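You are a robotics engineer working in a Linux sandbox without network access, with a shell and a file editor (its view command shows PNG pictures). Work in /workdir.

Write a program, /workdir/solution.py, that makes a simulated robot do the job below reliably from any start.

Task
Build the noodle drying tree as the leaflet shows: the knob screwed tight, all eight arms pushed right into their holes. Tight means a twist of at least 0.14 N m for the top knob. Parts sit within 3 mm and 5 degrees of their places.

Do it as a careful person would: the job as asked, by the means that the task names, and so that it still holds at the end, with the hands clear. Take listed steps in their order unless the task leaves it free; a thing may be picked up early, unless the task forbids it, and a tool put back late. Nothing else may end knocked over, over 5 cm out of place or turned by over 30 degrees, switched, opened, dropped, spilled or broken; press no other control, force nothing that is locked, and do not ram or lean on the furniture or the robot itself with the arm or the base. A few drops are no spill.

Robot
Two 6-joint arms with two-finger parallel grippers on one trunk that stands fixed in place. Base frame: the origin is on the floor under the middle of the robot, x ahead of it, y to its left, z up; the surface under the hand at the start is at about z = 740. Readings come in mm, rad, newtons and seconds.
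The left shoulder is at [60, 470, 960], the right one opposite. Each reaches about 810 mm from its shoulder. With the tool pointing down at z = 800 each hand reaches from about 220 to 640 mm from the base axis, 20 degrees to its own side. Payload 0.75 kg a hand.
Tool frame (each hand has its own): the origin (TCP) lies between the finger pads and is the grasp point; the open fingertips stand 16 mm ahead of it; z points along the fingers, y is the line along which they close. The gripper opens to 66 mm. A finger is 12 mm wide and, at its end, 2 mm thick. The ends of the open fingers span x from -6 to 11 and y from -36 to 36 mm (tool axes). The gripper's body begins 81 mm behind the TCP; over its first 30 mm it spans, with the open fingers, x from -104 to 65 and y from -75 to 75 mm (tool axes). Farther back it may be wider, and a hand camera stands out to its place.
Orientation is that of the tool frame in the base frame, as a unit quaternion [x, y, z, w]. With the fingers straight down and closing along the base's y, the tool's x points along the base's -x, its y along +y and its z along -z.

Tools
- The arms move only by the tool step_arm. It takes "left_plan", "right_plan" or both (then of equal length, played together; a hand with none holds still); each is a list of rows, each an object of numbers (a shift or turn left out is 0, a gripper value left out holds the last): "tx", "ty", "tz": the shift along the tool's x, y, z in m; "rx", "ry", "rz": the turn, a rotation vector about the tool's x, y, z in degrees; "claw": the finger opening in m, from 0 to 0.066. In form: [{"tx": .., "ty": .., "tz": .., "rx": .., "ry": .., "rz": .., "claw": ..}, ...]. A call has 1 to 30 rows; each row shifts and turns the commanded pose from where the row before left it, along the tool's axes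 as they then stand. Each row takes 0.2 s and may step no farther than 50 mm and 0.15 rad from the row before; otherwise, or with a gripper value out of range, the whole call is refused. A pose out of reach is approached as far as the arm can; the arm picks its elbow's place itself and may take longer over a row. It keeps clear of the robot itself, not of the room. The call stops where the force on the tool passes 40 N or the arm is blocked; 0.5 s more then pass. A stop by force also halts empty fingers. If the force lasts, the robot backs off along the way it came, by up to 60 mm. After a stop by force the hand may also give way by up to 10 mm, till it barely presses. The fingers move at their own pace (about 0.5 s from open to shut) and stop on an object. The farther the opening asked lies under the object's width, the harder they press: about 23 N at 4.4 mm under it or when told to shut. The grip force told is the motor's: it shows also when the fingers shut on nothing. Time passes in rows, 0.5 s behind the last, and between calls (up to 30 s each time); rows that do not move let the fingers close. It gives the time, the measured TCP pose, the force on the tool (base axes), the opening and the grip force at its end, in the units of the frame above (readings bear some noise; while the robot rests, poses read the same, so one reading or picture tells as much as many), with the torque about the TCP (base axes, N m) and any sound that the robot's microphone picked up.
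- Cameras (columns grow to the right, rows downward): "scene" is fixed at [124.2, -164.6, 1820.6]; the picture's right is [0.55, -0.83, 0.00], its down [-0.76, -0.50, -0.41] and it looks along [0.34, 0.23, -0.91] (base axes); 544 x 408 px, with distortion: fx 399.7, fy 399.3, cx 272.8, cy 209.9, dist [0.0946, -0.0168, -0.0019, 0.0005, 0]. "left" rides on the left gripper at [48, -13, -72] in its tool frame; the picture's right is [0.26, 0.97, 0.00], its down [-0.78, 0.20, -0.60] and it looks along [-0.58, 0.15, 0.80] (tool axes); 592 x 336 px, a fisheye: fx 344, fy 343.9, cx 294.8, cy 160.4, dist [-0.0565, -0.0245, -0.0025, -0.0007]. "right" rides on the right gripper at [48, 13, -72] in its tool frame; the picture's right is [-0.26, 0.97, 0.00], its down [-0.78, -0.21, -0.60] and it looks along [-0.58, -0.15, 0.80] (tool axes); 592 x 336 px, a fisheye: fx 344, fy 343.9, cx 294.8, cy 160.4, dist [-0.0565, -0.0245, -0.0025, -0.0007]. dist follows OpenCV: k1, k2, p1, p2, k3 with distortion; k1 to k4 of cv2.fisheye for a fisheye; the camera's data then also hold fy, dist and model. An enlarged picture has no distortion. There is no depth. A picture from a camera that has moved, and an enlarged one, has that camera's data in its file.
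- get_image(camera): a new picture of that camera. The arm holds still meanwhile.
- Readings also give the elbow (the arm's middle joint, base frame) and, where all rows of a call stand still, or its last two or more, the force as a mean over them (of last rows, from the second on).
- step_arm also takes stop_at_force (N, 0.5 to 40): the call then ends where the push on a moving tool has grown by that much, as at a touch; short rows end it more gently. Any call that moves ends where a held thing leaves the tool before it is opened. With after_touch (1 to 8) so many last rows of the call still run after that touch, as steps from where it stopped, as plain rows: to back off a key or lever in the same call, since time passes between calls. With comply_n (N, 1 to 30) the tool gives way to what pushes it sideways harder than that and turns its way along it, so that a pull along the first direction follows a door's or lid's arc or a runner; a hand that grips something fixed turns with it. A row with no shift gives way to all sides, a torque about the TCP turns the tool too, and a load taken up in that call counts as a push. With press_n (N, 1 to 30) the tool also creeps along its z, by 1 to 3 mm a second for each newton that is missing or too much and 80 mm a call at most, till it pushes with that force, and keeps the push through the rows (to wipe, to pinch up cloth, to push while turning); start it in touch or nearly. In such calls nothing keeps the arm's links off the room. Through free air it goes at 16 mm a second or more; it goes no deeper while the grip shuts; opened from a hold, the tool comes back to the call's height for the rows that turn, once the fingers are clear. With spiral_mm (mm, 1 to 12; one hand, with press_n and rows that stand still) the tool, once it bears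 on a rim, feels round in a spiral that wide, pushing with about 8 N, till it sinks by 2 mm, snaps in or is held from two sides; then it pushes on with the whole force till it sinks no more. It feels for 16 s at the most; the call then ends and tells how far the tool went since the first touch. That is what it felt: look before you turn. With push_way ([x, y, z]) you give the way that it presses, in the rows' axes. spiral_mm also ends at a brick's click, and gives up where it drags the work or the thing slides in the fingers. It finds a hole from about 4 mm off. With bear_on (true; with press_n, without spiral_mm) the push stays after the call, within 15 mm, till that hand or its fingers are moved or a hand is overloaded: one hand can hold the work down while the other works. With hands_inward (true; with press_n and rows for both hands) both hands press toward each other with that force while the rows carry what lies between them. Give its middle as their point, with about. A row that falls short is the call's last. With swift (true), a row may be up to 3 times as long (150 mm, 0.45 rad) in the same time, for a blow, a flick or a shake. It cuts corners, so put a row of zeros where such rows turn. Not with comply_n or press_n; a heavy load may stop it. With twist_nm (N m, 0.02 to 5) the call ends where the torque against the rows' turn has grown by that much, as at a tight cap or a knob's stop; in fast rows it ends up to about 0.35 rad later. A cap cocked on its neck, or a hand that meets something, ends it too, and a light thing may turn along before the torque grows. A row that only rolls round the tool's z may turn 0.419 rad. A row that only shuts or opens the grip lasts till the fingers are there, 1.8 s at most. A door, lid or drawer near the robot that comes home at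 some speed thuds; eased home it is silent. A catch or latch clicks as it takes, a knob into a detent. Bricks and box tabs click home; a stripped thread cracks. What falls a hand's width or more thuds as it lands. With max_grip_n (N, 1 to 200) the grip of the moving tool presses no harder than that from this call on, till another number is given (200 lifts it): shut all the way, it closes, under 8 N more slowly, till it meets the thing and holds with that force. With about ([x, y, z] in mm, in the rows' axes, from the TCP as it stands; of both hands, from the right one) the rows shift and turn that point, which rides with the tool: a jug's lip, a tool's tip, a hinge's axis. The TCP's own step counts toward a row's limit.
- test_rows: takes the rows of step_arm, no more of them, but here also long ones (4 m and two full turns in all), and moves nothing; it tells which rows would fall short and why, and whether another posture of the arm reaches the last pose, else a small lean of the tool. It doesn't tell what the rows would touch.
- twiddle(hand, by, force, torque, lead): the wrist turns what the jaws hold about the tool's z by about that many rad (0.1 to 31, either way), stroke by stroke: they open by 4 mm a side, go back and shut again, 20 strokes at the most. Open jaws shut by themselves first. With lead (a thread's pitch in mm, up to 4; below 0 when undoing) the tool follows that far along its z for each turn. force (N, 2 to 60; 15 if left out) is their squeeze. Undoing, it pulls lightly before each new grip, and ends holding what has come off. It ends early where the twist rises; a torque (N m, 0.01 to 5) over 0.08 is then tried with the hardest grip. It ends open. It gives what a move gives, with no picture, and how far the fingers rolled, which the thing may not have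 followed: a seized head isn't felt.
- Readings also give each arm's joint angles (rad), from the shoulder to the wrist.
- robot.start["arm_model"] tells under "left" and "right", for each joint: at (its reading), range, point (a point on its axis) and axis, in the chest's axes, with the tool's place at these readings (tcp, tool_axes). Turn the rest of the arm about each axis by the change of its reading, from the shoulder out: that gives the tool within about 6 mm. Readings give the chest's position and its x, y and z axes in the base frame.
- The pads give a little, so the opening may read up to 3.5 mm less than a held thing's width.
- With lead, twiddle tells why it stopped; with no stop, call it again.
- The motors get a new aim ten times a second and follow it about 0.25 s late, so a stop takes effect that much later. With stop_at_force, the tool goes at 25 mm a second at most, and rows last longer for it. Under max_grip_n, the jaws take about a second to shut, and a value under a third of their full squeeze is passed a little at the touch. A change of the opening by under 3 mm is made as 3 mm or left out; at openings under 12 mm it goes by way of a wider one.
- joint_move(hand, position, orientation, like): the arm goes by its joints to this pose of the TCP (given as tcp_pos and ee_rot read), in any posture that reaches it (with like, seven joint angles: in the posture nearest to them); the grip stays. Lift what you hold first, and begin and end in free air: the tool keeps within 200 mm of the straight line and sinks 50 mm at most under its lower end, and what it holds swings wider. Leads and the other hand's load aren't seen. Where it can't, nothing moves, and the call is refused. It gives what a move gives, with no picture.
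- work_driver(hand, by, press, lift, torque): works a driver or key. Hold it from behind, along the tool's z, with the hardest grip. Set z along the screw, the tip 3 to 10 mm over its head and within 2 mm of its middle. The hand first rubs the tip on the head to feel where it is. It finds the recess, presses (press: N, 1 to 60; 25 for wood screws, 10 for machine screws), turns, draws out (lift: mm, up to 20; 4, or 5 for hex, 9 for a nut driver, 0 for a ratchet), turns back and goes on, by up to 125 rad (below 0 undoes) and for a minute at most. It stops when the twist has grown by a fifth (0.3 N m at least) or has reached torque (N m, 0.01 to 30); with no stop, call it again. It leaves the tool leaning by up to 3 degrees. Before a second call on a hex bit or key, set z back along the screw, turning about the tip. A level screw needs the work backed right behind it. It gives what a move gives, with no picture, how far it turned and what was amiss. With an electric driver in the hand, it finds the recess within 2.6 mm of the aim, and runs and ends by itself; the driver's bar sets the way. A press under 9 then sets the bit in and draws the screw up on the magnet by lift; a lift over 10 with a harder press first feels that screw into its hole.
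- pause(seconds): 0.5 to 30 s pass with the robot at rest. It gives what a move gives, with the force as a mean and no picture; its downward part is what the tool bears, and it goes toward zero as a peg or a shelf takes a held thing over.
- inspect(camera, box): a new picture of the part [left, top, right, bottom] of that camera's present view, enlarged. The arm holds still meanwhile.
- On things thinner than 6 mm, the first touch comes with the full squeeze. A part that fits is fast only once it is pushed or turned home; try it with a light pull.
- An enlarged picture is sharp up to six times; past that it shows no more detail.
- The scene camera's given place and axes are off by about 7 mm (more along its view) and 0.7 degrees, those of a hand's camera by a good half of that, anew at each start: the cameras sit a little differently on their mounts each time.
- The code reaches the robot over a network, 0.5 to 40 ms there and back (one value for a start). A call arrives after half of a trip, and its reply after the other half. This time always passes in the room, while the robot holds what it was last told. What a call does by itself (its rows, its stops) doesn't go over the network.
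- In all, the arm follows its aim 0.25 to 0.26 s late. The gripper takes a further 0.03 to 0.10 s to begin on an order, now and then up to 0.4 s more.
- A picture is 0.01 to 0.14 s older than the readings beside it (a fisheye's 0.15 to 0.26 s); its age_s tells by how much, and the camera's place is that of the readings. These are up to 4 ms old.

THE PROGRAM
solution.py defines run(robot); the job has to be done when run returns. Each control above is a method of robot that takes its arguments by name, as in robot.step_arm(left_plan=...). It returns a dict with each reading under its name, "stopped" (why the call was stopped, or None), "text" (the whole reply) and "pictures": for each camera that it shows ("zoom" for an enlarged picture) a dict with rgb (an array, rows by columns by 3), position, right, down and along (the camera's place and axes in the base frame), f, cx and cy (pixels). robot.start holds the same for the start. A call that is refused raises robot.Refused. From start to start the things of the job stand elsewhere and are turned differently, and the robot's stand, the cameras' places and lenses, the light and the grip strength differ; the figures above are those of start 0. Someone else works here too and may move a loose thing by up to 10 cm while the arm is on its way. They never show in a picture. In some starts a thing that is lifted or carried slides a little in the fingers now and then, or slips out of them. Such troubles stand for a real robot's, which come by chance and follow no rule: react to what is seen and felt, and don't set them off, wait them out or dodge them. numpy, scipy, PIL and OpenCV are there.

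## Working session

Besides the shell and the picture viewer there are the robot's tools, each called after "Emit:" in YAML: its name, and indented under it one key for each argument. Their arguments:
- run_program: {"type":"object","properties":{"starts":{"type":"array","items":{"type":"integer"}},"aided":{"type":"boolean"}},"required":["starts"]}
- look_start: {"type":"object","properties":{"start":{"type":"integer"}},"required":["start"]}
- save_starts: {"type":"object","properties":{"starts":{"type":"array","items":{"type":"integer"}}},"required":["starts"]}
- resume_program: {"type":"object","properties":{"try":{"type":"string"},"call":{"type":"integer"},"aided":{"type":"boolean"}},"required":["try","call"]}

Start 0 reads:
time_s: 0.0
left_tcp_pos: [346.0, 236.4, 1092.0]
left_ee_rot: [0.001, 1.0, 0.003, -0.003]
left_ft_force: [-0.9, 0.6, 0.0]
left_moment: [0.03, 0.05, 0.01]
left_finger_gap: 66.1
left_grip_force: 0.0
left_joint angles: [0.686, 0.045, 0.0, 1.41, 0.0, 1.698, 0.682]
left_elbow: [117.1, 424.0, 1256.9]
right_tcp_pos: [347.4, -68.8, 1018.9]
right_ee_rot: [0.0, 1.0, -0.006, -0.004]
right_ft_force: [0.0, 1.3, 1.5]
right_moment: [-0.04, 0.02, 0.02]
right_finger_gap: 66.1
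right_grip_force: 0.1
right_joint angles: [0.949, 0.506, 0.0, 0.981, 0.002, 1.669, 0.948]
right_elbow: [175.1, -309.9, 1194.0]
chest position: [-0.2, 0.0, 960.1]
chest axes: [[1.0, -0.0002, 0.0], [0.0002, 1.0, 0.0], [0.0, 0.0, 1.0]]
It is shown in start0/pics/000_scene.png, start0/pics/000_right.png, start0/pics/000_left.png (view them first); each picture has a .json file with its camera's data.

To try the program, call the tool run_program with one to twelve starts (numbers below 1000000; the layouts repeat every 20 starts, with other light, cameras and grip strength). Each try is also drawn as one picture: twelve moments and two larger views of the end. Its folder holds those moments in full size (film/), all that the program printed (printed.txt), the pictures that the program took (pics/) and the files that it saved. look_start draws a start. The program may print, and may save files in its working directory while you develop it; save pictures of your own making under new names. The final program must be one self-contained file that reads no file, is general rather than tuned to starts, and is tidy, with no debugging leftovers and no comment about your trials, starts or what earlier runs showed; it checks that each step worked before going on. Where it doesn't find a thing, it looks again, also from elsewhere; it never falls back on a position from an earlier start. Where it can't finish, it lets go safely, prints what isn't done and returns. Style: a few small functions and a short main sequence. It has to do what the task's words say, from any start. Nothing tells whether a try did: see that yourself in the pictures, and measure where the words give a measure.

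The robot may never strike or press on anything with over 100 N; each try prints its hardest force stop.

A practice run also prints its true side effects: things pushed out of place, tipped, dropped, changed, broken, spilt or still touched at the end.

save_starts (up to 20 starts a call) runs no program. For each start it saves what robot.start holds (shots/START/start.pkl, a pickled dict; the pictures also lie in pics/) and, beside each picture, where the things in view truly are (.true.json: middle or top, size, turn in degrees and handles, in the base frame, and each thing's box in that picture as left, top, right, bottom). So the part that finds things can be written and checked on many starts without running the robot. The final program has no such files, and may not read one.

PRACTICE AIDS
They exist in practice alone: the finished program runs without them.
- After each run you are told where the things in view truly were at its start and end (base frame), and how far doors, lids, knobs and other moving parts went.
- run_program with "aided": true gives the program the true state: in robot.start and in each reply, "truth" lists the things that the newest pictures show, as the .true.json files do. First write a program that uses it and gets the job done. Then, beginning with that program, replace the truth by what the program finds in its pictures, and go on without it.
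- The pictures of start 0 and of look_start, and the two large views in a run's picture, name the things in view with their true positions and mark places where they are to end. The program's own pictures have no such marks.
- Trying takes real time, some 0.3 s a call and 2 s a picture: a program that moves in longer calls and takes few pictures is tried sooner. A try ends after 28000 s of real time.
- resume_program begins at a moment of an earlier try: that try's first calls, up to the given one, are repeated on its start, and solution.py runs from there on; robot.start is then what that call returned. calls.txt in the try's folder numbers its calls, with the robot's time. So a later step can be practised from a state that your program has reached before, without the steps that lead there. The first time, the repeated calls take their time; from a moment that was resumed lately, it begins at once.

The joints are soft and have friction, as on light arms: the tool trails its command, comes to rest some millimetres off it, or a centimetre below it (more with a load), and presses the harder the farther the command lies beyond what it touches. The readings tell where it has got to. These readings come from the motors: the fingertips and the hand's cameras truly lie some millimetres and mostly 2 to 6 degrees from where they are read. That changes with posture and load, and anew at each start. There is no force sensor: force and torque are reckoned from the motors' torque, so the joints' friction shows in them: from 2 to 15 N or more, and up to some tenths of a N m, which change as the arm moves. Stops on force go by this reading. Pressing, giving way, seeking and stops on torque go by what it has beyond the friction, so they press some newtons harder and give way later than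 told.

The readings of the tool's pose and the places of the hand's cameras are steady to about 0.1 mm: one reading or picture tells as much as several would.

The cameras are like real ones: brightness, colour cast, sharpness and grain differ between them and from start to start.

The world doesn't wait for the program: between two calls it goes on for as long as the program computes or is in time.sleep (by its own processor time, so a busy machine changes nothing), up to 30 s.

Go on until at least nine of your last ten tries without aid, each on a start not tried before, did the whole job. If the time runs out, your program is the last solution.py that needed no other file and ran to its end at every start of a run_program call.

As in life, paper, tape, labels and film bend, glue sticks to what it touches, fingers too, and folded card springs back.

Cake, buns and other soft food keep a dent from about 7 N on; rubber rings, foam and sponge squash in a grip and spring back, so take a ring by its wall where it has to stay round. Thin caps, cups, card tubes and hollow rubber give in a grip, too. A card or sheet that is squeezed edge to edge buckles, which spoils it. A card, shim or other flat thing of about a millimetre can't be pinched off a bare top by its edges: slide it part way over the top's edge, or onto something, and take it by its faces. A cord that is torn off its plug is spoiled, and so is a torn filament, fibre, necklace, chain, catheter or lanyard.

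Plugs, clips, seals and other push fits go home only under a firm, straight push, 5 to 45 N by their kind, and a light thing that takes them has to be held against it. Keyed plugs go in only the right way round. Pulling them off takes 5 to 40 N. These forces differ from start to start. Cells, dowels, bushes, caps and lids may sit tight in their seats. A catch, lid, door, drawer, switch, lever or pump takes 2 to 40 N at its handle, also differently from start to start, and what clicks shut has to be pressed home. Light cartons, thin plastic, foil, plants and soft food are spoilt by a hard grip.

```bash
cd /workdir; ls -laR . | head -50; cat start0/pics/*.json; nproc; free -g; python3 -V; python3 -c "import cv2, scipy, numpy; print(cv2.__version__, scipy.__version__, numpy.__version__)"
```

```text
.:
total 16
drwxr-xr-x  4 agent agent 4096 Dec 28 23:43 .
drwxr-xr-x 22 root  root  4096 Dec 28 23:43 ..
drwxr-xr-x  2 agent agent 4096 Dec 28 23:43 pics
drwxr-xr-x  3 agent agent 4096 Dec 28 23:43 start0

./pics:
total 8
drwxr-xr-x 2 agent agent 4096 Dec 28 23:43 .
drwxr-xr-x 4 agent agent 4096 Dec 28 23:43 ..

./start0:
total 12
drwxr-xr-x 3 agent agent 4096 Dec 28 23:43 .
drwxr-xr-x 4 agent agent 4096 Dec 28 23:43 ..
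drwxr-xr-x 2 agent agent 4096 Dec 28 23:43 pics

./start0/pics:
total 936
drwxr-xr-x 2 agent agent   4096 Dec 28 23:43 .
drwxr-xr-x 3 agent agent   4096 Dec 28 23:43 ..
-rw-r--r-- 1 agent agent    274 Jan  1  1970 000_left.json
-rw-r--r-- 1 agent agent 284034 Jan  1  1970 000_left.png
-rw-r--r-- 1 agent agent    277 Jan  1  1970 000_right.json
-rw-r--r-- 1 agent agent 286087 Jan  1  1970 000_right.png
-rw-r--r-- 1 agent agent    275 Jan  1  1970 000_scene.json
-rw-r--r-- 1 agent agent 362766 Jan  1  1970 000_scene.png
{"position": [297.2, 223.0, 1164.0], "right": [-0.2517, 0.9677, 0.0091], "down": [0.7809, 0.1975, 0.5927], "along": [0.5717, 0.1563, -0.8053], "f": 344.0, "cx": 294.8, "cy": 160.4, "fy": 343.9, "dist": [-0.0565, -0.0245, -0.0025, -0.0007], "model": "fisheye", "age_s": 0.19}{"position": [300.0, -54.9, 1091.5], "right": [0.2579, 0.9661, -0.0135], "down": [0.7806, -0.2001, 0.5922], "along": [0.5694, -0.1631, -0.8057], "f": 344.0, "cx": 294.8, "cy": 160.4, "fy": 343.9, "dist": [-0.0565, -0.0245, -0.0025, -0.0007], "model": "fisheye", "age_s": 0.192}{"position": [124.2, -164.6, 1820.6], "right": [0.5516, -0.8341, 0.0], "down": [-0.7608, -0.5031, -0.4101], "along": [0.342, 0.2262, -0.9121], "f": 399.7, "cx": 272.8, "cy": 209.9, "fy": 399.3, "dist": [0.0946, -0.0168, -0.0019, 0.0005, 0], "model": "radial", "age_s": 0.021}2
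               total        used        free      shared  buff/cache   available
Mem:               3           0           3           0           0           3
Swap:              0           0           0
Python 3.13.15
4.12.0 1.16.1 2.3.5
```

View /workdir/start0/pics/000_scene.png

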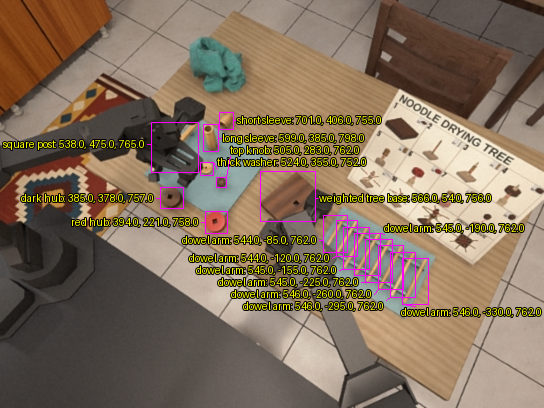

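View /workdir/start0/pics/000_right.png

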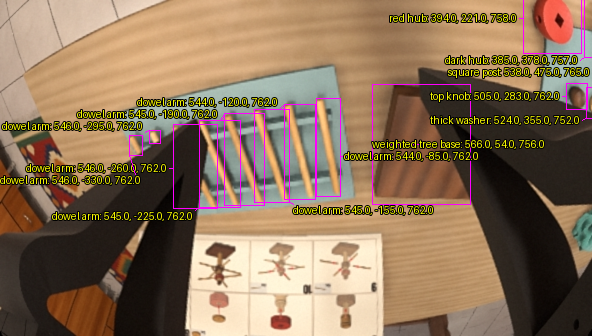

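View /workdir/start0/pics/000_left.png

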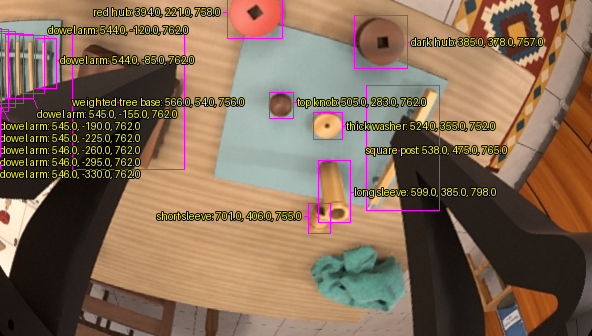

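Emit:
save_starts:
  starts: [0,1,2,3,4,5,6,7,8,9,10,11,12,13,14,15,16,17,18,19]

```text
shots/0: start.pkl, pics/000_scene.true.json, pics/000_right.true.json, pics/000_left.true.json
shots/1: start.pkl, pics/000_scene.true.json, pics/000_right.true.json, pics/000_left.true.json
shots/2: start.pkl, pics/000_scene.true.json, pics/000_right.true.json, pics/000_left.true.json
shots/3: start.pkl, pics/000_scene.true.json, pics/000_right.true.json, pics/000_left.true.json
shots/4: start.pkl, pics/000_scene.true.json, pics/000_right.true.json, pics/000_left.true.json
shots/5: start.pkl, pics/000_scene.true.json, pics/000_right.true.json, pics/000_left.true.json
shots/6: start.pkl, pics/000_scene.true.json, pics/000_right.true.json, pics/000_left.true.json
shots/7: start.pkl, pics/000_scene.true.json, pics/000_right.true.json, pics/000_left.true.json
shots/8: start.pkl, pics/000_scene.true.json, pics/000_right.true.json, pics/000_left.true.json
shots/9: start.pkl, pics/000_scene.true.json, pics/000_right.true.json, pics/000_left.true.json
shots/10: start.pkl, pics/000_scene.true.json, pics/000_right.true.json, pics/000_left.true.json
shots/11: start.pkl, pics/000_scene.true.json, pics/000_right.true.json, pics/000_left.true.json
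shots/12: start.pkl, pics/000_scene.true.json, pics/000_right.true.json, pics/000_left.true.json
shots/13: start.pkl, pics/000_scene.true.json, pics/000_right.true.json, pics/000_left.true.json
shots/14: start.pkl, pics/000_scene.true.json, pics/000_right.true.json, pics/000_left.true.json
shots/15: start.pkl, pics/000_scene.true.json, pics/000_right.true.json, pics/000_left.true.json
shots/16: start.pkl, pics/000_scene.true.json, pics/000_right.true.json, pics/000_left.true.json
shots/17: start.pkl, pics/000_scene.true.json, pics/000_right.true.json, pics/000_left.true.json
shots/18: start.pkl, pics/000_scene.true.json, pics/000_right.true.json, pics/000_left.true.json
shots/19: start.pkl, pics/000_scene.true.json, pics/000_right.true.json, pics/000_left.true.json
```

Emit:
look_start:
  start: 1

```text
time_s: 0.0
left_tcp_pos: [395.9, 289.5, 1023.8]
left_ee_rot: [0.0, 1.0, 0.003, -0.004]
left_ft_force: [0.3, 0.5, -0.2]
left_moment: [0.03, -0.03, 0.0]
left_finger_gap: 66.0
left_grip_force: 0.1
left_joint angles: [0.494, 0.086, 0.0, 1.587, 0.0, 1.482, 0.492]
left_elbow: [135.0, 430.0, 1254.0]
right_tcp_pos: [351.3, -37.4, 961.6]
right_ee_rot: [-0.001, 1.0, -0.004, -0.004]
right_ft_force: [-0.1, -0.2, -0.5]
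right_moment: [0.02, -0.05, 0.01]
right_finger_gap: 66.0
right_grip_force: 0.0
right_joint angles: [0.977, 0.627, 0.0, 0.965, 0.002, 1.562, 0.976]
right_elbow: [185.0, -284.1, 1167.9]
chest position: [0.0, -0.1, 960.1]
chest axes: [[1.0, 0.0, 0.0], [0.0, 1.0, 0.0], [0.0, 0.0, 1.0]]
pictures: runs/002_start1/pics/000_scene.png, runs/002_start1/pics/000_right.png, runs/002_start1/pics/000_left.png
```

```bash
cd /workdir; ls -R shots/0 runs; cat shots/0/pics/000_scene.true.json; python3 -c "
import pickle
d=pickle.load(open('shots/0/start.pkl','rb'))
for k,v in d.items():
    if k=='pictures':
        for c,p in v.items(): print(c,{a:(b if a!='rgb' else b.shape) for a,b in p.items()})
    else: print(k,repr(v))
"
```

```text
runs:
002_start1

runs/002_start1:
pics

runs/002_start1/pics:
000_left.json
000_left.png
000_right.json
000_right.png
000_scene.json
000_scene.png

shots/0:
pics
start.pkl

shots/0/pics:
000_left.json
000_left.png
000_left.true.json
000_right.json
000_right.png
000_right.true.json
000_scene.json
000_scene.png
000_scene.true.json
{"time_s": 0.0, "things": [{"name": "weighted tree base", "centre": [566.0, 54.0, 756.0], "size": [150.0, 150.0, 32.0], "yaw": -13.0, "tilt": 0, "foot_top_z": [740.0, 772.0], "box": [260, 171, 315, 221]}, {"name": "square post", "centre": [538.0, 475.0, 765.0], "size": [14.0, 14.0, 229.0], "yaw": -90.0, "tilt": 90, "foot_top_z": [758.0, 772.0], "box": [151, 122, 198, 172]}, {"name": "long sleeve", "centre": [599.0, 385.0, 798.0], "size": [32.0, 32.0, 100.0], "yaw": 36.0, "tilt": 0, "foot_top_z": [748.0, 848.0], "box": [203, 124, 218, 151]}, {"name": "dark hub", "centre": [385.0, 378.0, 757.0], "size": [60.0, 60.0, 24.0], "yaw": -66.0, "tilt": 10, "foot_top_z": [738.0, 775.0], "box": [160, 187, 183, 208]}, {"name": "short sleeve",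 "centre": [701.0, 406.0, 755.0], "size": [32.0, 32.0, 40.0], "yaw": 93.0, "tilt": 90, "foot_top_z": [736.0, 775.0], "box": [219, 112, 233, 129]}, {"name": "red hub", "centre": [394.0, 221.0, 758.0], "size": [60.0, 60.0, 24.0], "yaw": 139.0, "tilt": 12, "foot_top_z": [737.0, 778.0], "box": [205, 211, 227, 233]}, {"name": "thick washer", "centre": [524.0, 355.0, 752.0], "size": [40.0, 38.0, 9.0], "yaw": -26.0, "tilt": 0, "foot_top_z": [748.0, 757.0], "box": [200, 162, 213, 175]}, {"name": "dowel arm", "centre": [544.0, -85.0, 762.0], "size": [140.0, 9.0, 9.0], "yaw": 1.0, "tilt": 0, "foot_top_z": [758.0, 767.0], "box": [323, 215, 347, 252]}, {"name": "dowel arm", "centre": [544.0, -120.0, 762.0], "size": [140.0, 9.0, 9.0], "yaw": 1.0, "tilt": 0, "foot_top_z": [758.0, 767.0], "box": [336, 220, 357, 256]}, {"name": "dowel arm", "centre": [545.0, -155.0, 762.0], "size": [140.0, 9.0, 9.0], "yaw": 1.0, "tilt": 0, "foot_top_z": [758.0, 767.0], "box": [343, 227, 369, 269]}, {"name": "dowel arm", "centre": [545.0, -190.0, 762.0], "size": [140.0, 9.0, 9.0], "yaw": 1.0, "tilt": 0, "foot_top_z": [758.0, 767.0], "box": [354, 233, 380, 275]}, {"name": "dowel arm", "centre": [545.0, -225.0, 762.0], "size": [140.0, 9.0, 9.0], "yaw": 1.0, "tilt": 0, "foot_top_z": [758.0, 767.0], "box": [365, 239, 392, 282]}, {"name": "dowel arm", "centre": [546.0, -260.0, 762.0], "size": [140.0, 9.0, 9.0], "yaw": 1.0, "tilt": 0, "foot_top_z": [758.0, 767.0], "box": [378, 245, 403, 289]}, {"name": "dowel arm", "centre": [546.0, -295.0, 762.0], "size": [140.0, 9.0, 9.0], "yaw": 1.0, "tilt": 0, "foot_top_z": [758.0, 767.0], "box": [390, 252, 415, 297]}, {"name": "dowel arm", "centre": [546.0, -330.0, 762.0], "size": [140.0, 9.0, 9.0], "yaw": 1.0, "tilt": 0, "foot_top_z": [758.0, 767.0], "box": [402, 258, 428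, 304]}, {"name": "top knob", "centre": [505.0, 283.0, 762.0], "size": [30.0, 29.0, 29.0], "yaw": -111.0, "tilt": 0, "foot_top_z": [748.0, 777.0], "box": [216, 177, 226, 187]}]}stopped None
text 'time_s: 0.0\nleft_tcp_pos: [346.0, 236.4, 1092.0]\nleft_ee_rot: [0.001, 1.0, 0.003, -0.003]\nleft_ft_force: [-0.9, 0.6, 0.0]\nleft_moment: [0.03, 0.05, 0.01]\nleft_finger_gap: 66.1\nleft_grip_force: 0.0\nleft_joint angles: [0.686, 0.045, 0.0, 1.41, 0.0, 1.698, 0.682]\nleft_elbow: [117.1, 424.0, 1256.9]\nright_tcp_pos: [347.4, -68.8, 1018.9]\nright_ee_rot: [0.0, 1.0, -0.006, -0.004]\nright_ft_force: [0.0, 1.3, 1.5]\nright_moment: [-0.04, 0.02, 0.02]\nright_finger_gap: 66.1\nright_grip_force: 0.1\nright_joint angles: [0.949, 0.506, 0.0, 0.981, 0.002, 1.669, 0.948]\nright_elbow: [175.1, -309.9, 1194.0]\nchest position: [-0.2, 0.0, 960.1]\nchest axes: [[1.0, -0.0002, 0.0], [0.0002, 1.0, 0.0], [0.0, 0.0, 1.0]]'
time_s 0.0
left_tcp_pos [346.0, 236.4, 1092.0]
left_ee_rot [0.001, 1.0, 0.003, -0.003]
left_ft_force [-0.9, 0.6, 0.0]
left_moment [0.03, 0.05, 0.01]
left_finger_gap 66.1
left_grip_force 0.0
left_joint angles [0.686, 0.045, 0.0, 1.41, 0.0, 1.698, 0.682]
left_elbow [117.1, 424.0, 1256.9]
right_tcp_pos [347.4, -68.8, 1018.9]
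right_ee_rot [0.0, 1.0, -0.006, -0.004]
right_ft_force [0.0, 1.3, 1.5]
right_moment [-0.04, 0.02, 0.02]
right_finger_gap 66.1
right_grip_force 0.1
right_joint angles [0.949, 0.506, 0.0, 0.981, 0.002, 1.669, 0.948]
right_elbow [175.1, -309.9, 1194.0]
chest position [-0.2, 0.0, 960.1]
chest axes [[1.0, -0.0002, 0.0], [0.0002, 1.0, 0.0], [0.0, 0.0, 1.0]]
scene {'position': array([ 124.2, -164.6, 1820.6]), 'right': array([ 0.5516, -0.8341,  0.    ]), 'down': array([-0.7608, -0.5031, -0.4101]), 'along': array([ 0.342 ,  0.2262, -0.9121]), 'f': 399.7, 'cx': 272.8, 'cy': 209.9, 'fy': 399.3, 'dist': array([ 0.0946, -0.0168, -0.0019,  0.0005,  0.    ]), 'model': 'radial', 'age_s': 0.021, 'rgb': (408, 544, 3)}
right {'position': array([ 300. ,  -54.9, 1091.5]), 'right': array([ 0.2579,  0.9661, -0.0135]), 'down': array([ 0.7806, -0.2001,  0.5922]), 'along': array([ 0.5694, -0.1631, -0.8057]), 'f': 344.0, 'cx': 294.8, 'cy': 160.4, 'fy': 343.9, 'dist': array([-0.0565, -0.0245, -0.0025, -0.0007]), 'model': 'fisheye', 'age_s': 0.192, 'rgb': (336, 592, 3)}
left {'position': array([ 297.2,  223. , 1164. ]), 'right': array([-0.2517,  0.9677,  0.0091]), 'down': array([0.7809, 0.1975, 0.5927]), 'along': array([ 0.5717,  0.1563, -0.8053]), 'f': 344.0, 'cx': 294.8, 'cy': 160.4, 'fy': 343.9, 'dist': array([-0.0565, -0.0245, -0.0025, -0.0007]), 'model': 'fisheye', 'age_s': 0.19, 'rgb': (336, 592, 3)}
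arm_model {'left': {'at': [0.68522, 0.04555, 0.0, 1.40935, -0.0007, 1.69768, 0.68225], 'range': [[-3.05433, 3.05433], [-1.81514, 1.22173], [0.0, 0.0], [0.03491, 3.10669], [-3.05433, 3.05433], [-1.8326, 2.19911], [-3.05433, 3.05433]], 'point': [[60.0, 470.0, -48.1], [60.0, 470.0, 0.0], [60.0, 470.0, 0.0], [116.6, 423.7, 297.0], [270.5, 298.0, 320.1], [347.4, 235.1, 331.7], [346.5, 235.9, 226.9]], 'axis': [[0.0, 0.0, -1.0], [0.6329, 0.7743, 0.0], [0.0, 0.0, 0.0], [0.6329, 0.7743, 0.0], [-0.7691, 0.6286, -0.1156], [0.6328, 0.7743, 0.0008], [0.008, -0.0075, 0.9999]], 'slides': [False, False, False, False, False, False, False], 'tcp': [345.8, 236.6, 131.9], 'tool_axes': [[-1.0, 0.002, 0.0072], [0.0021, 1.0, 0.0075], [-0.0072, 0.0075, -0.9999]]}, 'right': {'at': [0.94911, 0.50597, 0.0, 0.9814, 0.00105, 1.66923, 0.94841], 'range': [[-3.05433, 3.05433], [-1.81514, 1.22173], [0.0, 0.0], [0.03491, 3.10669], [-3.05433, 3.05433], [-1.8326, 2.19911], [-3.05433, 3.05433]], 'point': [[60.0, -470.0, -48.0], [60.0, -470.0, 0.0], [60.0, -470.0, 0.0], [175.0, -309.5, 233.6], [291.1, -147.5, 250.2], [349.1, -66.5, 258.5], [348.1, -67.7, 153.8]], 'axis': [[0.0, 0.0, 1.0], [-0.8129, 0.5824, 0.0], [0.0, 0.0, 0.0], [-0.8129, 0.5824, 0.0], [0.5804, 0.81, 0.0833], [-0.8129, 0.5824, 0.001], [-0.0096, -0.0116, -0.9999]], 'slides': [False, False, False, False, False, False, False], 'tcp': [347.3, -68.8, 58.8], 'tool_axes': [[-1.0, 0.0001, 0.0088], [0.0, 0.9999, -0.0116], [-0.0088, -0.0116, -0.9999]]}}
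```

View /workdir/runs/002_start1/pics/000_scene.png

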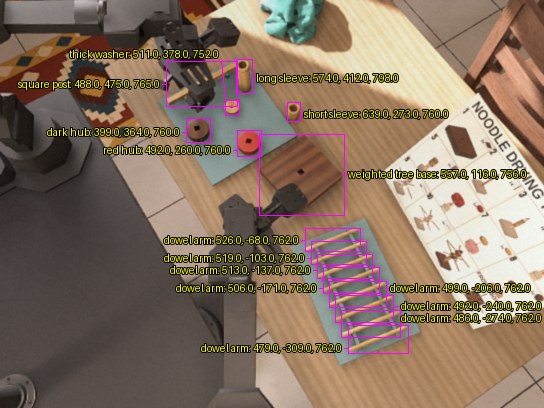

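```bash
cd /workdir; cat > /tmp/lay.py <<'E'
import json,pickle,cv2,numpy as np
for s in range(20):
    t={}
    for c in ['scene','left','right']:
        for th in json.load(open(f'shots/{s}/pics/000_{c}.true.json'))['things']:
            t[(th['name'],tuple(th['centre']))]=th
    d=pickle.load(open(f'shots/{s}/start.pkl','rb'))
    p=d['pictures']['scene']
    print(s,'cam',p['position'],p['f'],p['rgb'].shape, d['pictures']['left']['rgb'].shape,d['pictures']['left']['f'],d['left_tcp_pos'],d['right_tcp_pos'],d['chest position'])
    n=0
    for k,th in t.items():
        if th['name']=='dowel arm':
            n+=1
            if n not in(1,8): continue
        print('    ',th['name'],th['centre'],th['size'],th['yaw'],th['tilt'],th['foot_top_z'])
ims=[cv2.resize(pickle.load(open(f'shots/{s}/start.pkl','rb'))['pictures']['scene']['rgb'][:,:,::-1],(544,408)) for s in range(20)]
for k in range(2):
    cv2.imwrite(f'/tmp/m{k}.png',np.vstack([np.hstack(ims[k*9+i*3:k*9+i*3+3]) for i in range(3)]))
E
python3 /tmp/lay.py
```

```text
0 cam [ 124.2 -164.6 1820.6] 399.7 (408, 544, 3) (336, 592, 3) 344.0 [346.0, 236.4, 1092.0] [347.4, -68.8, 1018.9] [-0.2, 0.0, 960.1]
     weighted tree base [566.0, 54.0, 756.0] [150.0, 150.0, 32.0] -13.0 0 [740.0, 772.0]
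     square post [538.0, 475.0, 765.0] [14.0, 14.0, 229.0] -90.0 90 [758.0, 772.0]
     long sleeve [599.0, 385.0, 798.0] [32.0, 32.0, 100.0] 36.0 0 [748.0, 848.0]
     dark hub [385.0, 378.0, 757.0] [60.0, 60.0, 24.0] -66.0 10 [738.0, 775.0]
     short sleeve [701.0, 406.0, 755.0] [32.0, 32.0, 40.0] 93.0 90 [736.0, 775.0]
     red hub [394.0, 221.0, 758.0] [60.0, 60.0, 24.0] 139.0 12 [737.0, 778.0]
     thick washer [524.0, 355.0, 752.0] [40.0, 38.0, 9.0] -26.0 0 [748.0, 757.0]
     dowel arm [544.0, -85.0, 762.0] [140.0, 9.0, 9.0] 1.0 0 [758.0, 767.0]
     dowel arm [546.0, -330.0, 762.0] [140.0, 9.0, 9.0] 1.0 0 [758.0, 767.0]
     top knob [505.0, 283.0, 762.0] [30.0, 29.0, 29.0] -111.0 0 [748.0, 777.0]
1 cam [ 273.5 -223.9 1814.5] 445.1 (408, 544, 3) (336, 592, 3) 344.0 [395.9, 289.5, 1023.8] [351.3, -37.4, 961.6] [0.0, -0.1, 960.1]
     weighted tree base [557.0, 116.0, 756.0] [150.0, 150.0, 32.0] -173.0 0 [740.0, 772.0]
     square post [488.0, 475.0, 765.0] [14.0, 14.0, 229.0] -90.0 90 [758.0, 772.0]
     long sleeve [574.0, 412.0, 798.0] [32.0, 32.0, 100.0] -168.0 0 [748.0, 848.0]
     dark hub [399.0, 364.0, 760.0] [60.0, 60.0, 24.0] -109.0 0 [748.0, 772.0]
     short sleeve [639.0, 273.0, 760.0] [32.0, 32.0, 40.0] -178.0 0 [740.0, 780.0]
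     red hub [492.0, 260.0, 760.0] [60.0, 60.0, 24.0] 130.0 0 [748.0, 772.0]
     thick washer [511.0, 378.0, 752.0] [40.0, 38.0, 9.0] 111.0 0 [748.0, 757.0]
     dowel arm [526.0, -68.0, 762.0] [140.0, 9.0, 9.0] -11.0 0 [758.0, 767.0]
     dowel arm [479.0, -309.0, 762.0] [140.0, 9.0, 9.0] -11.0 0 [758.0, 767.0]
     top knob [370.0, 142.0, 754.0] [30.0, 29.0, 29.0] -24.0 90 [734.0, 775.0]
2 cam [  82.6  -74.9 1880.5] 492.4 (408, 544, 3) (336, 592, 3) 344.0 [265.3, 118.1, 1085.5] [329.7, -129.1, 1036.5] [0.2, -0.0, 959.9]
     weighted tree base [467.0, -35.0, 756.0] [150.0, 150.0, 32.0] 72.0 0 [740.0, 772.0]
     square post [438.0, 375.0, 765.0] [14.0, 14.0, 229.0] -90.0 90 [758.0, 772.0]
     long sleeve [430.0, 330.0, 798.0] [32.0, 32.0, 100.0] 83.0 0 [748.0, 848.0]
     dark hub [321.0, 304.0, 760.0] [60.0, 60.0, 24.0] -16.0 0 [748.0, 772.0]
     short sleeve [602.0, 277.0, 760.0] [32.0, 32.0, 40.0] -127.0 0 [740.0, 780.0]
     red hub [455.0, 229.0, 760.0] [60.0, 60.0, 24.0] -88.0 0 [748.0, 772.0]
     thick washer [506.0, 312.0, 752.0] [40.0, 38.0, 9.0] 109.0 0 [748.0, 757.0]
     dowel arm [421.0, -182.0, 762.0] [140.0, 9.0, 9.0] -7.0 0 [758.0, 767.0]
     dowel arm [392.0, -426.0, 762.0] [140.0, 9.0, 9.0] -7.0 0 [758.0, 767.0]
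     top knob [465.0, 161.0, 762.0] [30.0, 29.0, 29.0] -179.0 0 [748.0, 777.0]
3 cam [ -26.4 -644.5 1985.7] 547.3 (408, 544, 3) (336, 592, 3) 344.0 [419.5, 349.4, 1010.0] [349.3, -58.2, 1025.1] [0.2, -0.1, 960.1]
     weighted tree base [444.0, 77.0, 756.0] [150.0, 150.0, 32.0] -98.0 0 [740.0, 772.0]
     square post [438.0, 475.0, 765.0] [14.0, 14.0, 229.0] -90.0 90 [758.0, 772.0]
     long sleeve [544.0, 360.0, 798.0] [32.0, 32.0, 100.0] 175.0 0 [748.0, 848.0]
     dark hub [332.0, 372.0, 760.0] [60.0, 60.0, 24.0] 13.0 0 [748.0, 772.0]
     short sleeve [582.0, 412.0, 760.0] [32.0, 32.0, 40.0] 28.0 0 [740.0, 780.0]
     red hub [334.0, 243.0, 760.0] [60.0, 60.0, 24.0] -180.0 0 [748.0, 772.0]
     thick washer [492.0, 425.0, 752.0] [40.0, 38.0, 9.0] 58.0 0 [748.0, 757.0]
     dowel arm [401.0, -70.0, 762.0] [140.0, 9.0, 9.0] 10.0 0 [758.0, 767.0]
     dowel arm [444.0, -311.0, 762.0] [140.0, 9.0, 9.0] 10.0 0 [758.0, 767.0]
     top knob [452.0, 233.0, 762.0] [30.0, 29.0, 29.0] -179.0 0 [748.0, 777.0]
4 cam [ 123.6   -6.7 1896.9] 486.9 (408, 544, 3) (336, 592, 3) 344.0 [358.4, 343.4, 1042.3] [353.0, -20.8, 961.4] [0.1, -0.0, 959.9]
     weighted tree base [475.0, 81.0, 756.0] [150.0, 150.0, 32.0] -72.0 0 [740.0, 772.0]
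     square post [438.0, 475.0, 765.0] [14.0, 14.0, 229.0] -90.0 90 [758.0, 772.0]
     long sleeve [534.0, 373.0, 798.0] [32.0, 32.0, 100.0] 19.0 0 [748.0, 848.0]
     dark hub [347.0, 398.0, 760.0] [60.0, 60.0, 24.0] -56.0 0 [748.0, 772.0]
     short sleeve [603.0, 213.0, 760.0] [32.0, 32.0, 40.0] -155.0 0 [740.0, 780.0]
     red hub [347.0, 259.0, 760.0] [60.0, 60.0, 24.0] -84.0 0 [748.0, 772.0]
     thick washer [457.0, 528.0, 744.0] [40.0, 38.0, 9.0] 23.0 0 [740.0, 749.0]
     dowel arm [478.0, -88.0, 762.0] [140.0, 9.0, 9.0] 1.0 0 [758.0, 767.0]
     dowel arm [482.0, -333.0, 762.0] [140.0, 9.0, 9.0] 1.0 0 [758.0, 767.0]
     top knob [487.0, 323.0, 762.0] [30.0, 29.0, 29.0] -6.0 0 [748.0, 777.0]
5 cam [ 214.5   -4.2 1862.9] 404.9 (408, 544, 3) (336, 592, 3) 344.0 [341.8, 94.3, 1019.5] [320.1, -150.1, 1023.4] [0.1, -0.1, 960.0]
     weighted tree base [491.0, -72.0, 756.0] [150.0, 150.0, 32.0] -112.0 0 [740.0, 772.0]
     square post [489.0, 333.0, 765.0] [14.0, 14.0, 229.0] -96.0 90 [758.0, 772.0]
     long sleeve [563.0, 236.0, 798.0] [32.0, 32.0, 100.0] 134.0 0 [748.0, 848.0]
     dark hub [361.0, 263.0, 760.0] [60.0, 60.0, 24.0] 1.0 0 [748.0, 772.0]
     short sleeve [704.0, 217.0, 760.0] [32.0, 32.0, 40.0] -168.0 0 [740.0, 780.0]
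     red hub [506.0, 151.0, 760.0] [60.0, 60.0, 24.0] 5.0 0 [748.0, 772.0]
     thick washer [483.0, 243.0, 752.0] [40.0, 38.0, 9.0] -96.0 0 [748.0, 757.0]
     dowel arm [508.0, -219.0, 762.0] [140.0, 9.0, 9.0] 1.0 0 [758.0, 767.0]
     dowel arm [514.0, -464.0, 762.0] [140.0, 9.0, 9.0] 1.0 0 [758.0, 767.0]
     top knob [474.0, 75.0, 762.0] [30.0, 29.0, 29.0] 83.0 0 [748.0, 777.0]
6 cam [ 213.5 -128.1 1845.2] 413.4 (408, 544, 3) (336, 592, 3) 344.0 [379.1, 253.4, 989.2] [280.8, -72.5, 1052.6] [-0.0, 0.1, 960.0]
     weighted tree base [504.0, 71.0, 756.0] [150.0, 150.0, 32.0] -163.0 0 [740.0, 772.0]
     square post [527.0, 486.0, 765.0] [14.0, 14.0, 229.0] -99.0 90 [758.0, 772.0]
     long sleeve [598.0, 394.0, 798.0] [32.0, 32.0, 100.0] -136.0 0 [748.0, 848.0]
     dark hub [402.0, 442.0, 760.0] [60.0, 60.0, 24.0] 166.0 0 [748.0, 772.0]
     short sleeve [648.0, 232.0, 755.0] [32.0, 32.0, 40.0] 77.0 90 [736.0, 775.0]
     red hub [366.0, 308.0, 760.0] [60.0, 60.0, 24.0] -142.0 0 [748.0, 772.0]
     thick washer [534.0, 379.0, 752.0] [40.0, 38.0, 9.0] -118.0 0 [748.0, 757.0]
     dowel arm [481.0, -83.0, 762.0] [140.0, 9.0, 9.0] 9.0 0 [758.0, 767.0]
     dowel arm [521.0, -325.0, 762.0] [140.0, 9.0, 9.0] 9.0 0 [758.0, 767.0]
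     top knob [457.0, 241.0, 762.0] [30.0, 29.0, 29.0] 40.0 0 [748.0, 777.0]
7 cam [ 169.3 -334.7 1811.2] 430.8 (408, 544, 3) (336, 592, 3) 344.0 [363.4, 207.0, 1019.3] [374.8, -185.6, 983.0] [-0.1, -0.0, 959.9]
     weighted tree base [572.0, -11.0, 756.0] [150.0, 150.0, 32.0] 144.0 0 [740.0, 772.0]
     square post [487.0, 390.0, 765.0] [14.0, 14.0, 229.0] -90.0 90 [758.0, 772.0]
     long sleeve [367.0, 349.0, 798.0] [32.0, 32.0, 100.0] 87.0 0 [748.0, 848.0]
     dark hub [431.0, 260.0, 760.0] [60.0, 60.0, 24.0] 168.0 0 [748.0, 772.0]
     short sleeve [654.0, 261.0, 760.0] [32.0, 32.0, 40.0] 123.0 0 [740.0, 780.0]
     red hub [383.0, 126.0, 759.0] [60.0, 60.0, 24.0] 163.0 15 [738.0, 781.0]
     thick washer [513.0, 324.0, 752.0] [40.0, 38.0, 9.0] -22.0 0 [748.0, 757.0]
     dowel arm [488.0, -175.0, 762.0] [140.0, 9.0, 9.0] 1.0 0 [758.0, 767.0]
     dowel arm [492.0, -420.0, 762.0] [140.0, 9.0, 9.0] 1.0 0 [758.0, 767.0]
     top knob [505.0, 176.0, 762.0] [30.0, 29.0, 29.0] 38.0 0 [748.0, 777.0]
8 cam [ 249.6 -704.7 1617. ] 486.7 (408, 544, 3) (336, 592, 3) 344.0 [335.9, 113.7, 1031.3] [320.4, -150.8, 1021.9] [-0.0, 0.2, 960.3]
     weighted tree base [488.0, -94.0, 756.0] [150.0, 150.0, 32.0] -2.0 0 [740.0, 772.0]
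     square post [494.0, 324.0, 765.0] [14.0, 14.0, 229.0] -82.0 90 [758.0, 772.0]
     long sleeve [589.0, 242.0, 798.0] [32.0, 32.0, 100.0] 173.0 0 [748.0, 848.0]
     dark hub [386.0, 245.0, 760.0] [60.0, 60.0, 24.0] 158.0 0 [748.0, 772.0]
     short sleeve [593.0, 85.0, 768.0] [32.0, 32.0, 40.0] -144.0 0 [748.0, 788.0]
     red hub [413.0, 141.0, 760.0] [60.0, 60.0, 24.0] 156.0 0 [748.0, 772.0]
     thick washer [507.0, 193.0, 752.0] [40.0, 38.0, 9.0] 90.0 0 [748.0, 757.0]
     dowel arm [532.0, -231.0, 762.0] [140.0, 9.0, 9.0] -6.0 0 [758.0, 767.0]
     dowel arm [506.0, -475.0, 762.0] [140.0, 9.0, 9.0] -6.0 0 [758.0, 767.0]
     top knob [449.0, 59.0, 762.0] [30.0, 29.0, 29.0] 105.0 0 [748.0, 777.0]
9 cam [-325.4 -754.  1734. ] 547.3 (408, 544, 3) (336, 592, 3) 344.0 [372.6, 191.0, 1022.4] [345.4, -78.7, 983.1] [0.2, 0.0, 959.8]
     weighted tree base [474.0, 14.0, 756.0] [150.0, 150.0, 32.0] -169.0 0 [740.0, 772.0]
     square post [438.0, 425.0, 765.0] [14.0, 14.0, 229.0] -90.0 90 [758.0, 772.0]
     long sleeve [445.0, 352.0, 798.0] [32.0, 32.0, 100.0] 40.0 0 [748.0, 848.0]
     dark hub [353.0, 361.0, 760.0] [60.0, 60.0, 24.0] -132.0 0 [748.0, 772.0]
     short sleeve [567.0, 152.0, 764.0] [32.0, 32.0, 40.0] -17.0 18 [738.0, 790.0]
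     red hub [389.0, 160.0, 759.0] [60.0, 60.0, 24.0] 128.0 14 [737.0, 781.0]
     thick washer [522.0, 352.0, 752.0] [40.0, 38.0, 9.0] -40.0 0 [748.0, 757.0]
     dowel arm [390.0, -121.0, 762.0] [140.0, 9.0, 9.0] 3.0 0 [758.0, 767.0]
     dowel arm [401.0, -365.0, 762.0] [140.0, 9.0, 9.0] 3.0 0 [758.0, 767.0]
     top knob [450.0, 265.0, 762.0] [30.0, 29.0, 29.0] 103.0 0 [748.0, 777.0]
10 cam [ 220.4  -42.2 1841.6] 415.0 (408, 544, 3) (336, 592, 3) 344.0 [337.6, 247.3, 1029.6] [274.7, -93.6, 1057.2] [-0.2, -0.1, 960.1]
     weighted tree base [445.0, 25.0, 756.0] [150.0, 150.0, 32.0] 40.0 0 [740.0, 772.0]
     square post [400.0, 454.0, 765.0] [14.0, 14.0, 229.0] -82.0 90 [758.0, 772.0]
     long sleeve [504.0, 357.0, 798.0] [32.0, 32.0, 100.0] 50.0 0 [748.0, 848.0]
     dark hub [385.0, 341.0, 760.0] [60.0, 60.0, 24.0] 88.0 0 [748.0, 772.0]
     short sleeve [533.0, 213.0, 768.0] [32.0, 32.0, 40.0] -24.0 0 [748.0, 788.0]
     red hub [288.0, 206.0, 758.0] [60.0, 60.0, 24.0] 17.0 11 [739.0, 776.0]
     thick washer [470.0, 417.0, 752.0] [40.0, 38.0, 9.0] 35.0 0 [748.0, 757.0]
     dowel arm [449.0, -136.0, 762.0] [140.0, 9.0, 9.0] 3.0 0 [758.0, 767.0]
     dowel arm [461.0, -380.0, 762.0] [140.0, 9.0, 9.0] 3.0 0 [758.0, 767.0]
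     top knob [359.0, 231.0, 762.0] [30.0, 29.0, 29.0] -119.0 0 [748.0, 777.0]
11 cam [ 103.9 -321.5 1825.7] 422.6 (408, 544, 3) (336, 592, 3) 344.0 [381.2, 234.9, 1053.8] [269.3, -108.0, 1066.6] [-0.2, 0.0, 960.0]
     weighted tree base [458.0, 3.0, 756.0] [150.0, 150.0, 32.0] 98.0 0 [740.0, 772.0]
     square post [363.0, 413.0, 765.0] [14.0, 14.0, 229.0] -83.0 90 [758.0, 772.0]
     long sleeve [470.0, 351.0, 798.0] [32.0, 32.0, 100.0] -82.0 0 [748.0, 848.0]
     dark hub [286.0, 291.0, 760.0] [60.0, 60.0, 24.0] 13.0 0 [748.0, 772.0]
     short sleeve [621.0, 192.0, 760.0] [32.0, 32.0, 40.0] -71.0 0 [740.0, 780.0]
     red hub [279.0, 163.0, 760.0] [60.0, 60.0, 24.0] 96.0 0 [748.0, 772.0]
     thick washer [420.0, 300.0, 752.0] [40.0, 38.0, 9.0] -5.0 0 [748.0, 757.0]
     dowel arm [378.0, -121.0, 762.0] [140.0, 9.0, 9.0] 0.0 0 [758.0, 767.0]
     dowel arm [380.0, -366.0, 762.0] [140.0, 9.0, 9.0] 0.0 0 [758.0, 767.0]
     top knob [367.0, 182.0, 762.0] [30.0, 29.0, 29.0] 47.0 0 [748.0, 777.0]
12 cam [ -277.1 -1288.   1743.6] 547.3 (408, 544, 3) (336, 592, 3) 344.0 [369.4, 248.2, 1067.1] [347.3, -68.6, 961.7] [0.1, 0.0, 959.9]
     weighted tree base [586.0, 35.0, 756.0] [150.0, 150.0, 32.0] -167.0 0 [740.0, 772.0]
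     square post [489.0, 414.0, 765.0] [14.0, 14.0, 229.0] -92.0 90 [758.0, 772.0]
     long sleeve [442.0, 477.0, 790.0] [32.0, 32.0, 100.0] -80.0 0 [740.0, 840.0]
     dark hub [418.0, 351.0, 760.0] [60.0, 60.0, 24.0] -178.0 0 [748.0, 772.0]
     short sleeve [715.0, 238.0, 760.0] [32.0, 32.0, 40.0] 148.0 0 [740.0, 780.0]
     red hub [355.0, 237.0, 760.0] [60.0, 60.0, 24.0] 176.0 0 [748.0, 772.0]
     thick washer [571.0, 349.0, 752.0] [40.0, 38.0, 9.0] 20.0 0 [748.0, 757.0]
     dowel arm [466.0, -136.0, 762.0] [140.0, 9.0, 9.0] -13.0 0 [758.0, 767.0]
     dowel arm [411.0, -375.0, 762.0] [140.0, 9.0, 9.0] -13.0 0 [758.0, 767.0]
     top knob [428.0, 208.0, 762.0] [30.0, 29.0, 29.0] -166.0 0 [748.0, 777.0]
13 cam [ 148.2 -152.4 1841.6] 451.4 (408, 544, 3) (336, 592, 3) 344.0 [367.0, 200.4, 1010.9] [274.2, -93.2, 1057.3] [-0.1, 0.1, 960.2]
     weighted tree base [497.0, 37.0, 756.0] [150.0, 150.0, 32.0] 91.0 0 [740.0, 772.0]
     square post [500.0, 427.0, 765.0] [14.0, 14.0, 229.0] -90.0 90 [758.0, 772.0]
     long sleeve [613.0, 327.0, 798.0] [32.0, 32.0, 100.0] -35.0 0 [748.0, 848.0]
     dark hub [370.0, 340.0, 760.0] [60.0, 60.0, 24.0] -125.0 0 [748.0, 772.0]
     short sleeve [568.0, 243.0, 768.0] [32.0, 32.0, 40.0] 93.0 0 [748.0, 788.0]
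     red hub [404.0, 171.0, 760.0] [60.0, 60.0, 24.0] -166.0 0 [748.0, 772.0]
     thick washer [526.0, 306.0, 752.0] [40.0, 38.0, 9.0] 113.0 0 [748.0, 757.0]
     dowel arm [447.0, -129.0, 762.0] [140.0, 9.0, 9.0] -10.0 0 [758.0, 767.0]
     dowel arm [405.0, -371.0, 762.0] [140.0, 9.0, 9.0] -10.0 0 [758.0, 767.0]
     top knob [519.0, 189.0, 762.0] [30.0, 29.0, 29.0] -77.0 0 [748.0, 777.0]
14 cam [ 256.7  246.9 1835.9] 403.9 (408, 544, 3) (336, 592, 3) 344.0 [300.8, 187.9, 1085.7] [333.1, -119.6, 1003.3] [0.0, -0.1, 959.9]
     weighted tree base [507.0, 22.0, 756.0] [150.0, 150.0, 32.0] -16.0 0 [740.0, 772.0]
     square post [481.0, 436.0, 765.0] [14.0, 14.0, 229.0] -91.0 90 [758.0, 772.0]
     long sleeve [496.0, 314.0, 798.0] [32.0, 32.0, 100.0] -80.0 0 [748.0, 848.0]
     dark hub [332.0, 354.0, 758.0] [60.0, 60.0, 24.0] 69.0 11 [738.0, 777.0]
     short sleeve [753.0, 333.0, 760.0] [32.0, 32.0, 40.0] -6.0 0 [740.0, 780.0]
     red hub [357.0, 205.0, 760.0] [60.0, 60.0, 24.0] 73.0 0 [748.0, 772.0]
     thick washer [512.0, 381.0, 752.0] [40.0, 38.0, 9.0] -81.0 0 [748.0, 757.0]
     dowel arm [542.0, -134.0, 762.0] [140.0, 9.0, 9.0] -8.0 0 [758.0, 767.0]
     dowel arm [506.0, -376.0, 762.0] [140.0, 9.0, 9.0] -8.0 0 [758.0, 767.0]
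     top knob [508.0, 202.0, 762.0] [30.0, 29.0, 29.0] -142.0 0 [748.0, 777.0]
15 cam [ -95.1  118.  2187.2] 547.3 (408, 544, 3) (336, 592, 3) 344.0 [400.7, 315.6, 1037.0] [350.8, -42.4, 961.1] [-0.1, -0.0, 959.9]
     weighted tree base [427.0, 35.0, 756.0] [150.0, 150.0, 32.0] -121.0 0 [740.0, 772.0]
     square post [445.0, 419.0, 765.0] [14.0, 14.0, 229.0] -90.0 90 [758.0, 772.0]
     long sleeve [530.0, 339.0, 798.0] [32.0, 32.0, 100.0] -138.0 0 [748.0, 848.0]
     dark hub [363.0, 329.0, 760.0] [60.0, 60.0, 24.0] -90.0 0 [748.0, 772.0]
     short sleeve [649.0, 157.0, 760.0] [32.0, 32.0, 40.0] 171.0 0 [740.0, 780.0]
     red hub [372.0, 248.0, 760.0] [60.0, 60.0, 24.0] -105.0 0 [748.0, 772.0]
     thick washer [345.0, 468.0, 749.0] [40.0, 38.0, 9.0] -95.0 12 [740.0, 757.0]
     dowel arm [379.0, -135.0, 762.0] [140.0, 9.0, 9.0] 4.0 0 [758.0, 767.0]
     dowel arm [396.0, -379.0, 762.0] [140.0, 9.0, 9.0] 4.0 0 [758.0, 767.0]
     top knob [480.0, 215.0, 762.0] [30.0, 29.0, 29.0] 175.0 0 [748.0, 777.0]
16 cam [ 218.8 -241.7 1819.8] 415.4 (408, 544, 3) (336, 592, 3) 344.0 [335.9, 249.6, 1055.4] [339.6, -101.6, 1039.3] [0.2, -0.1, 959.8]
     weighted tree base [499.0, 37.0, 756.0] [150.0, 150.0, 32.0] 59.0 0 [740.0, 772.0]
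     square post [488.0, 425.0, 765.0] [14.0, 14.0, 229.0] -90.0 90 [758.0, 772.0]
     long sleeve [496.0, 473.0, 790.0] [32.0, 32.0, 100.0] -175.0 0 [740.0, 840.0]
     dark hub [568.0, 373.0, 760.0] [60.0, 60.0, 24.0] 178.0 0 [748.0, 772.0]
     short sleeve [664.0, 206.0, 760.0] [32.0, 32.0, 40.0] -12.0 0 [740.0, 780.0]
     red hub [534.0, 221.0, 760.0] [60.0, 60.0, 24.0] -34.0 0 [748.0, 772.0]
     thick washer [380.0, 365.0, 752.0] [40.0, 38.0, 9.0] -95.0 0 [748.0, 757.0]
     dowel arm [509.0, -129.0, 762.0] [140.0, 9.0, 9.0] -5.0 0 [758.0, 767.0]
     dowel arm [489.0, -373.0, 762.0] [140.0, 9.0, 9.0] -5.0 0 [758.0, 767.0]
     top knob [304.0, 111.0, 754.0] [30.0, 29.0, 29.0] -18.0 90 [736.0, 773.0]
17 cam [ 370.9 -561.4 1738. ] 460.1 (408, 544, 3) (336, 592, 3) 344.0 [413.2, 365.9, 1055.5] [349.3, -56.8, 1011.8] [-0.0, -0.1, 959.8]
     weighted tree base [508.0, 78.0, 756.0] [150.0, 150.0, 32.0] 1.0 0 [740.0, 772.0]
     square post [538.0, 475.0, 765.0] [14.0, 14.0, 229.0] -90.0 90 [758.0, 772.0]
     long sleeve [637.0, 431.0, 798.0] [32.0, 32.0, 100.0] 168.0 0 [748.0, 848.0]
     dark hub [394.0, 413.0, 758.0] [60.0, 60.0, 24.0] -134.0 12 [737.0, 778.0]
     short sleeve [717.0, 351.0, 760.0] [32.0, 32.0, 40.0] 75.0 0 [740.0, 780.0]
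     red hub [436.0, 217.0, 760.0] [60.0, 60.0, 24.0] 138.0 0 [748.0, 772.0]
     thick washer [557.0, 363.0, 752.0] [40.0, 38.0, 9.0] 14.0 0 [748.0, 757.0]
     dowel arm [539.0, -72.0, 762.0] [140.0, 9.0, 9.0] 4.0 0 [758.0, 767.0]
     dowel arm [556.0, -317.0, 762.0] [140.0, 9.0, 9.0] 4.0 0 [758.0, 767.0]
     top knob [567.0, 310.0, 762.0] [30.0, 29.0, 29.0] -4.0 0 [748.0, 777.0]
18 cam [-628.3  602.1 1579.1] 547.3 (408, 544, 3) (336, 592, 3) 344.0 [353.2, 224.6, 1033.8] [342.1, -91.6, 1039.4] [-0.1, -0.1, 960.2]
     weighted tree base [485.0, 31.0, 756.0] [150.0, 150.0, 32.0] -121.0 0 [740.0, 772.0]
     square post [488.0, 425.0, 765.0] [14.0, 14.0, 229.0] -90.0 90 [758.0, 772.0]
     long sleeve [517.0, 340.0, 798.0] [32.0, 32.0, 100.0] 70.0 0 [748.0, 848.0]
     dark hub [358.0, 335.0, 760.0] [60.0, 60.0, 24.0] 130.0 0 [748.0, 772.0]
     short sleeve [633.0, 163.0, 760.0] [32.0, 32.0, 40.0] 6.0 0 [740.0, 780.0]
     red hub [418.0, 197.0, 760.0] [60.0, 60.0, 24.0] -147.0 0 [748.0, 772.0]
     thick washer [487.0, 465.0, 750.0] [40.0, 38.0, 9.0] -178.0 16 [740.0, 760.0]
     dowel arm [464.0, -120.0, 762.0] [140.0, 9.0, 9.0] 5.0 0 [758.0, 767.0]
     dowel arm [487.0, -364.0, 762.0] [140.0, 9.0, 9.0] 5.0 0 [758.0, 767.0]
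     top knob [522.0, 225.0, 762.0] [30.0, 29.0, 29.0] 149.0 0 [748.0, 777.0]
19 cam [ 179.3 -330.8 1820.3] 426.0 (408, 544, 3) (336, 592, 3) 344.0 [390.5, 148.8, 962.4] [338.9, -101.1, 985.7] [-0.0, 0.1, 959.9]
     weighted tree base [445.0, -42.0, 756.0] [150.0, 150.0, 32.0] -19.0 0 [740.0, 772.0]
     square post [438.0, 375.0, 765.0] [14.0, 14.0, 229.0] -90.0 90 [758.0, 772.0]
     long sleeve [553.0, 258.0, 798.0] [32.0, 32.0, 100.0] -135.0 0 [748.0, 848.0]
     dark hub [355.0, 285.0, 760.0] [60.0, 60.0, 24.0] -90.0 0 [748.0, 772.0]
     short sleeve [583.0, 201.0, 760.0] [32.0, 32.0, 40.0] 165.0 0 [740.0, 780.0]
     red hub [322.0, 185.0, 760.0] [60.0, 60.0, 24.0] -90.0 0 [748.0, 772.0]
     thick washer [509.0, 425.0, 744.0] [40.0, 38.0, 9.0] 177.0 0 [740.0, 749.0]
     dowel arm [437.0, -179.0, 762.0] [140.0, 9.0, 9.0] 0.0 0 [758.0, 767.0]
     dowel arm [437.0, -424.0, 762.0] [140.0, 9.0, 9.0] 0.0 0 [758.0, 767.0]
     top knob [473.0, 146.0, 762.0] [30.0, 29.0, 29.0] -90.0 0 [748.0, 777.0]
```

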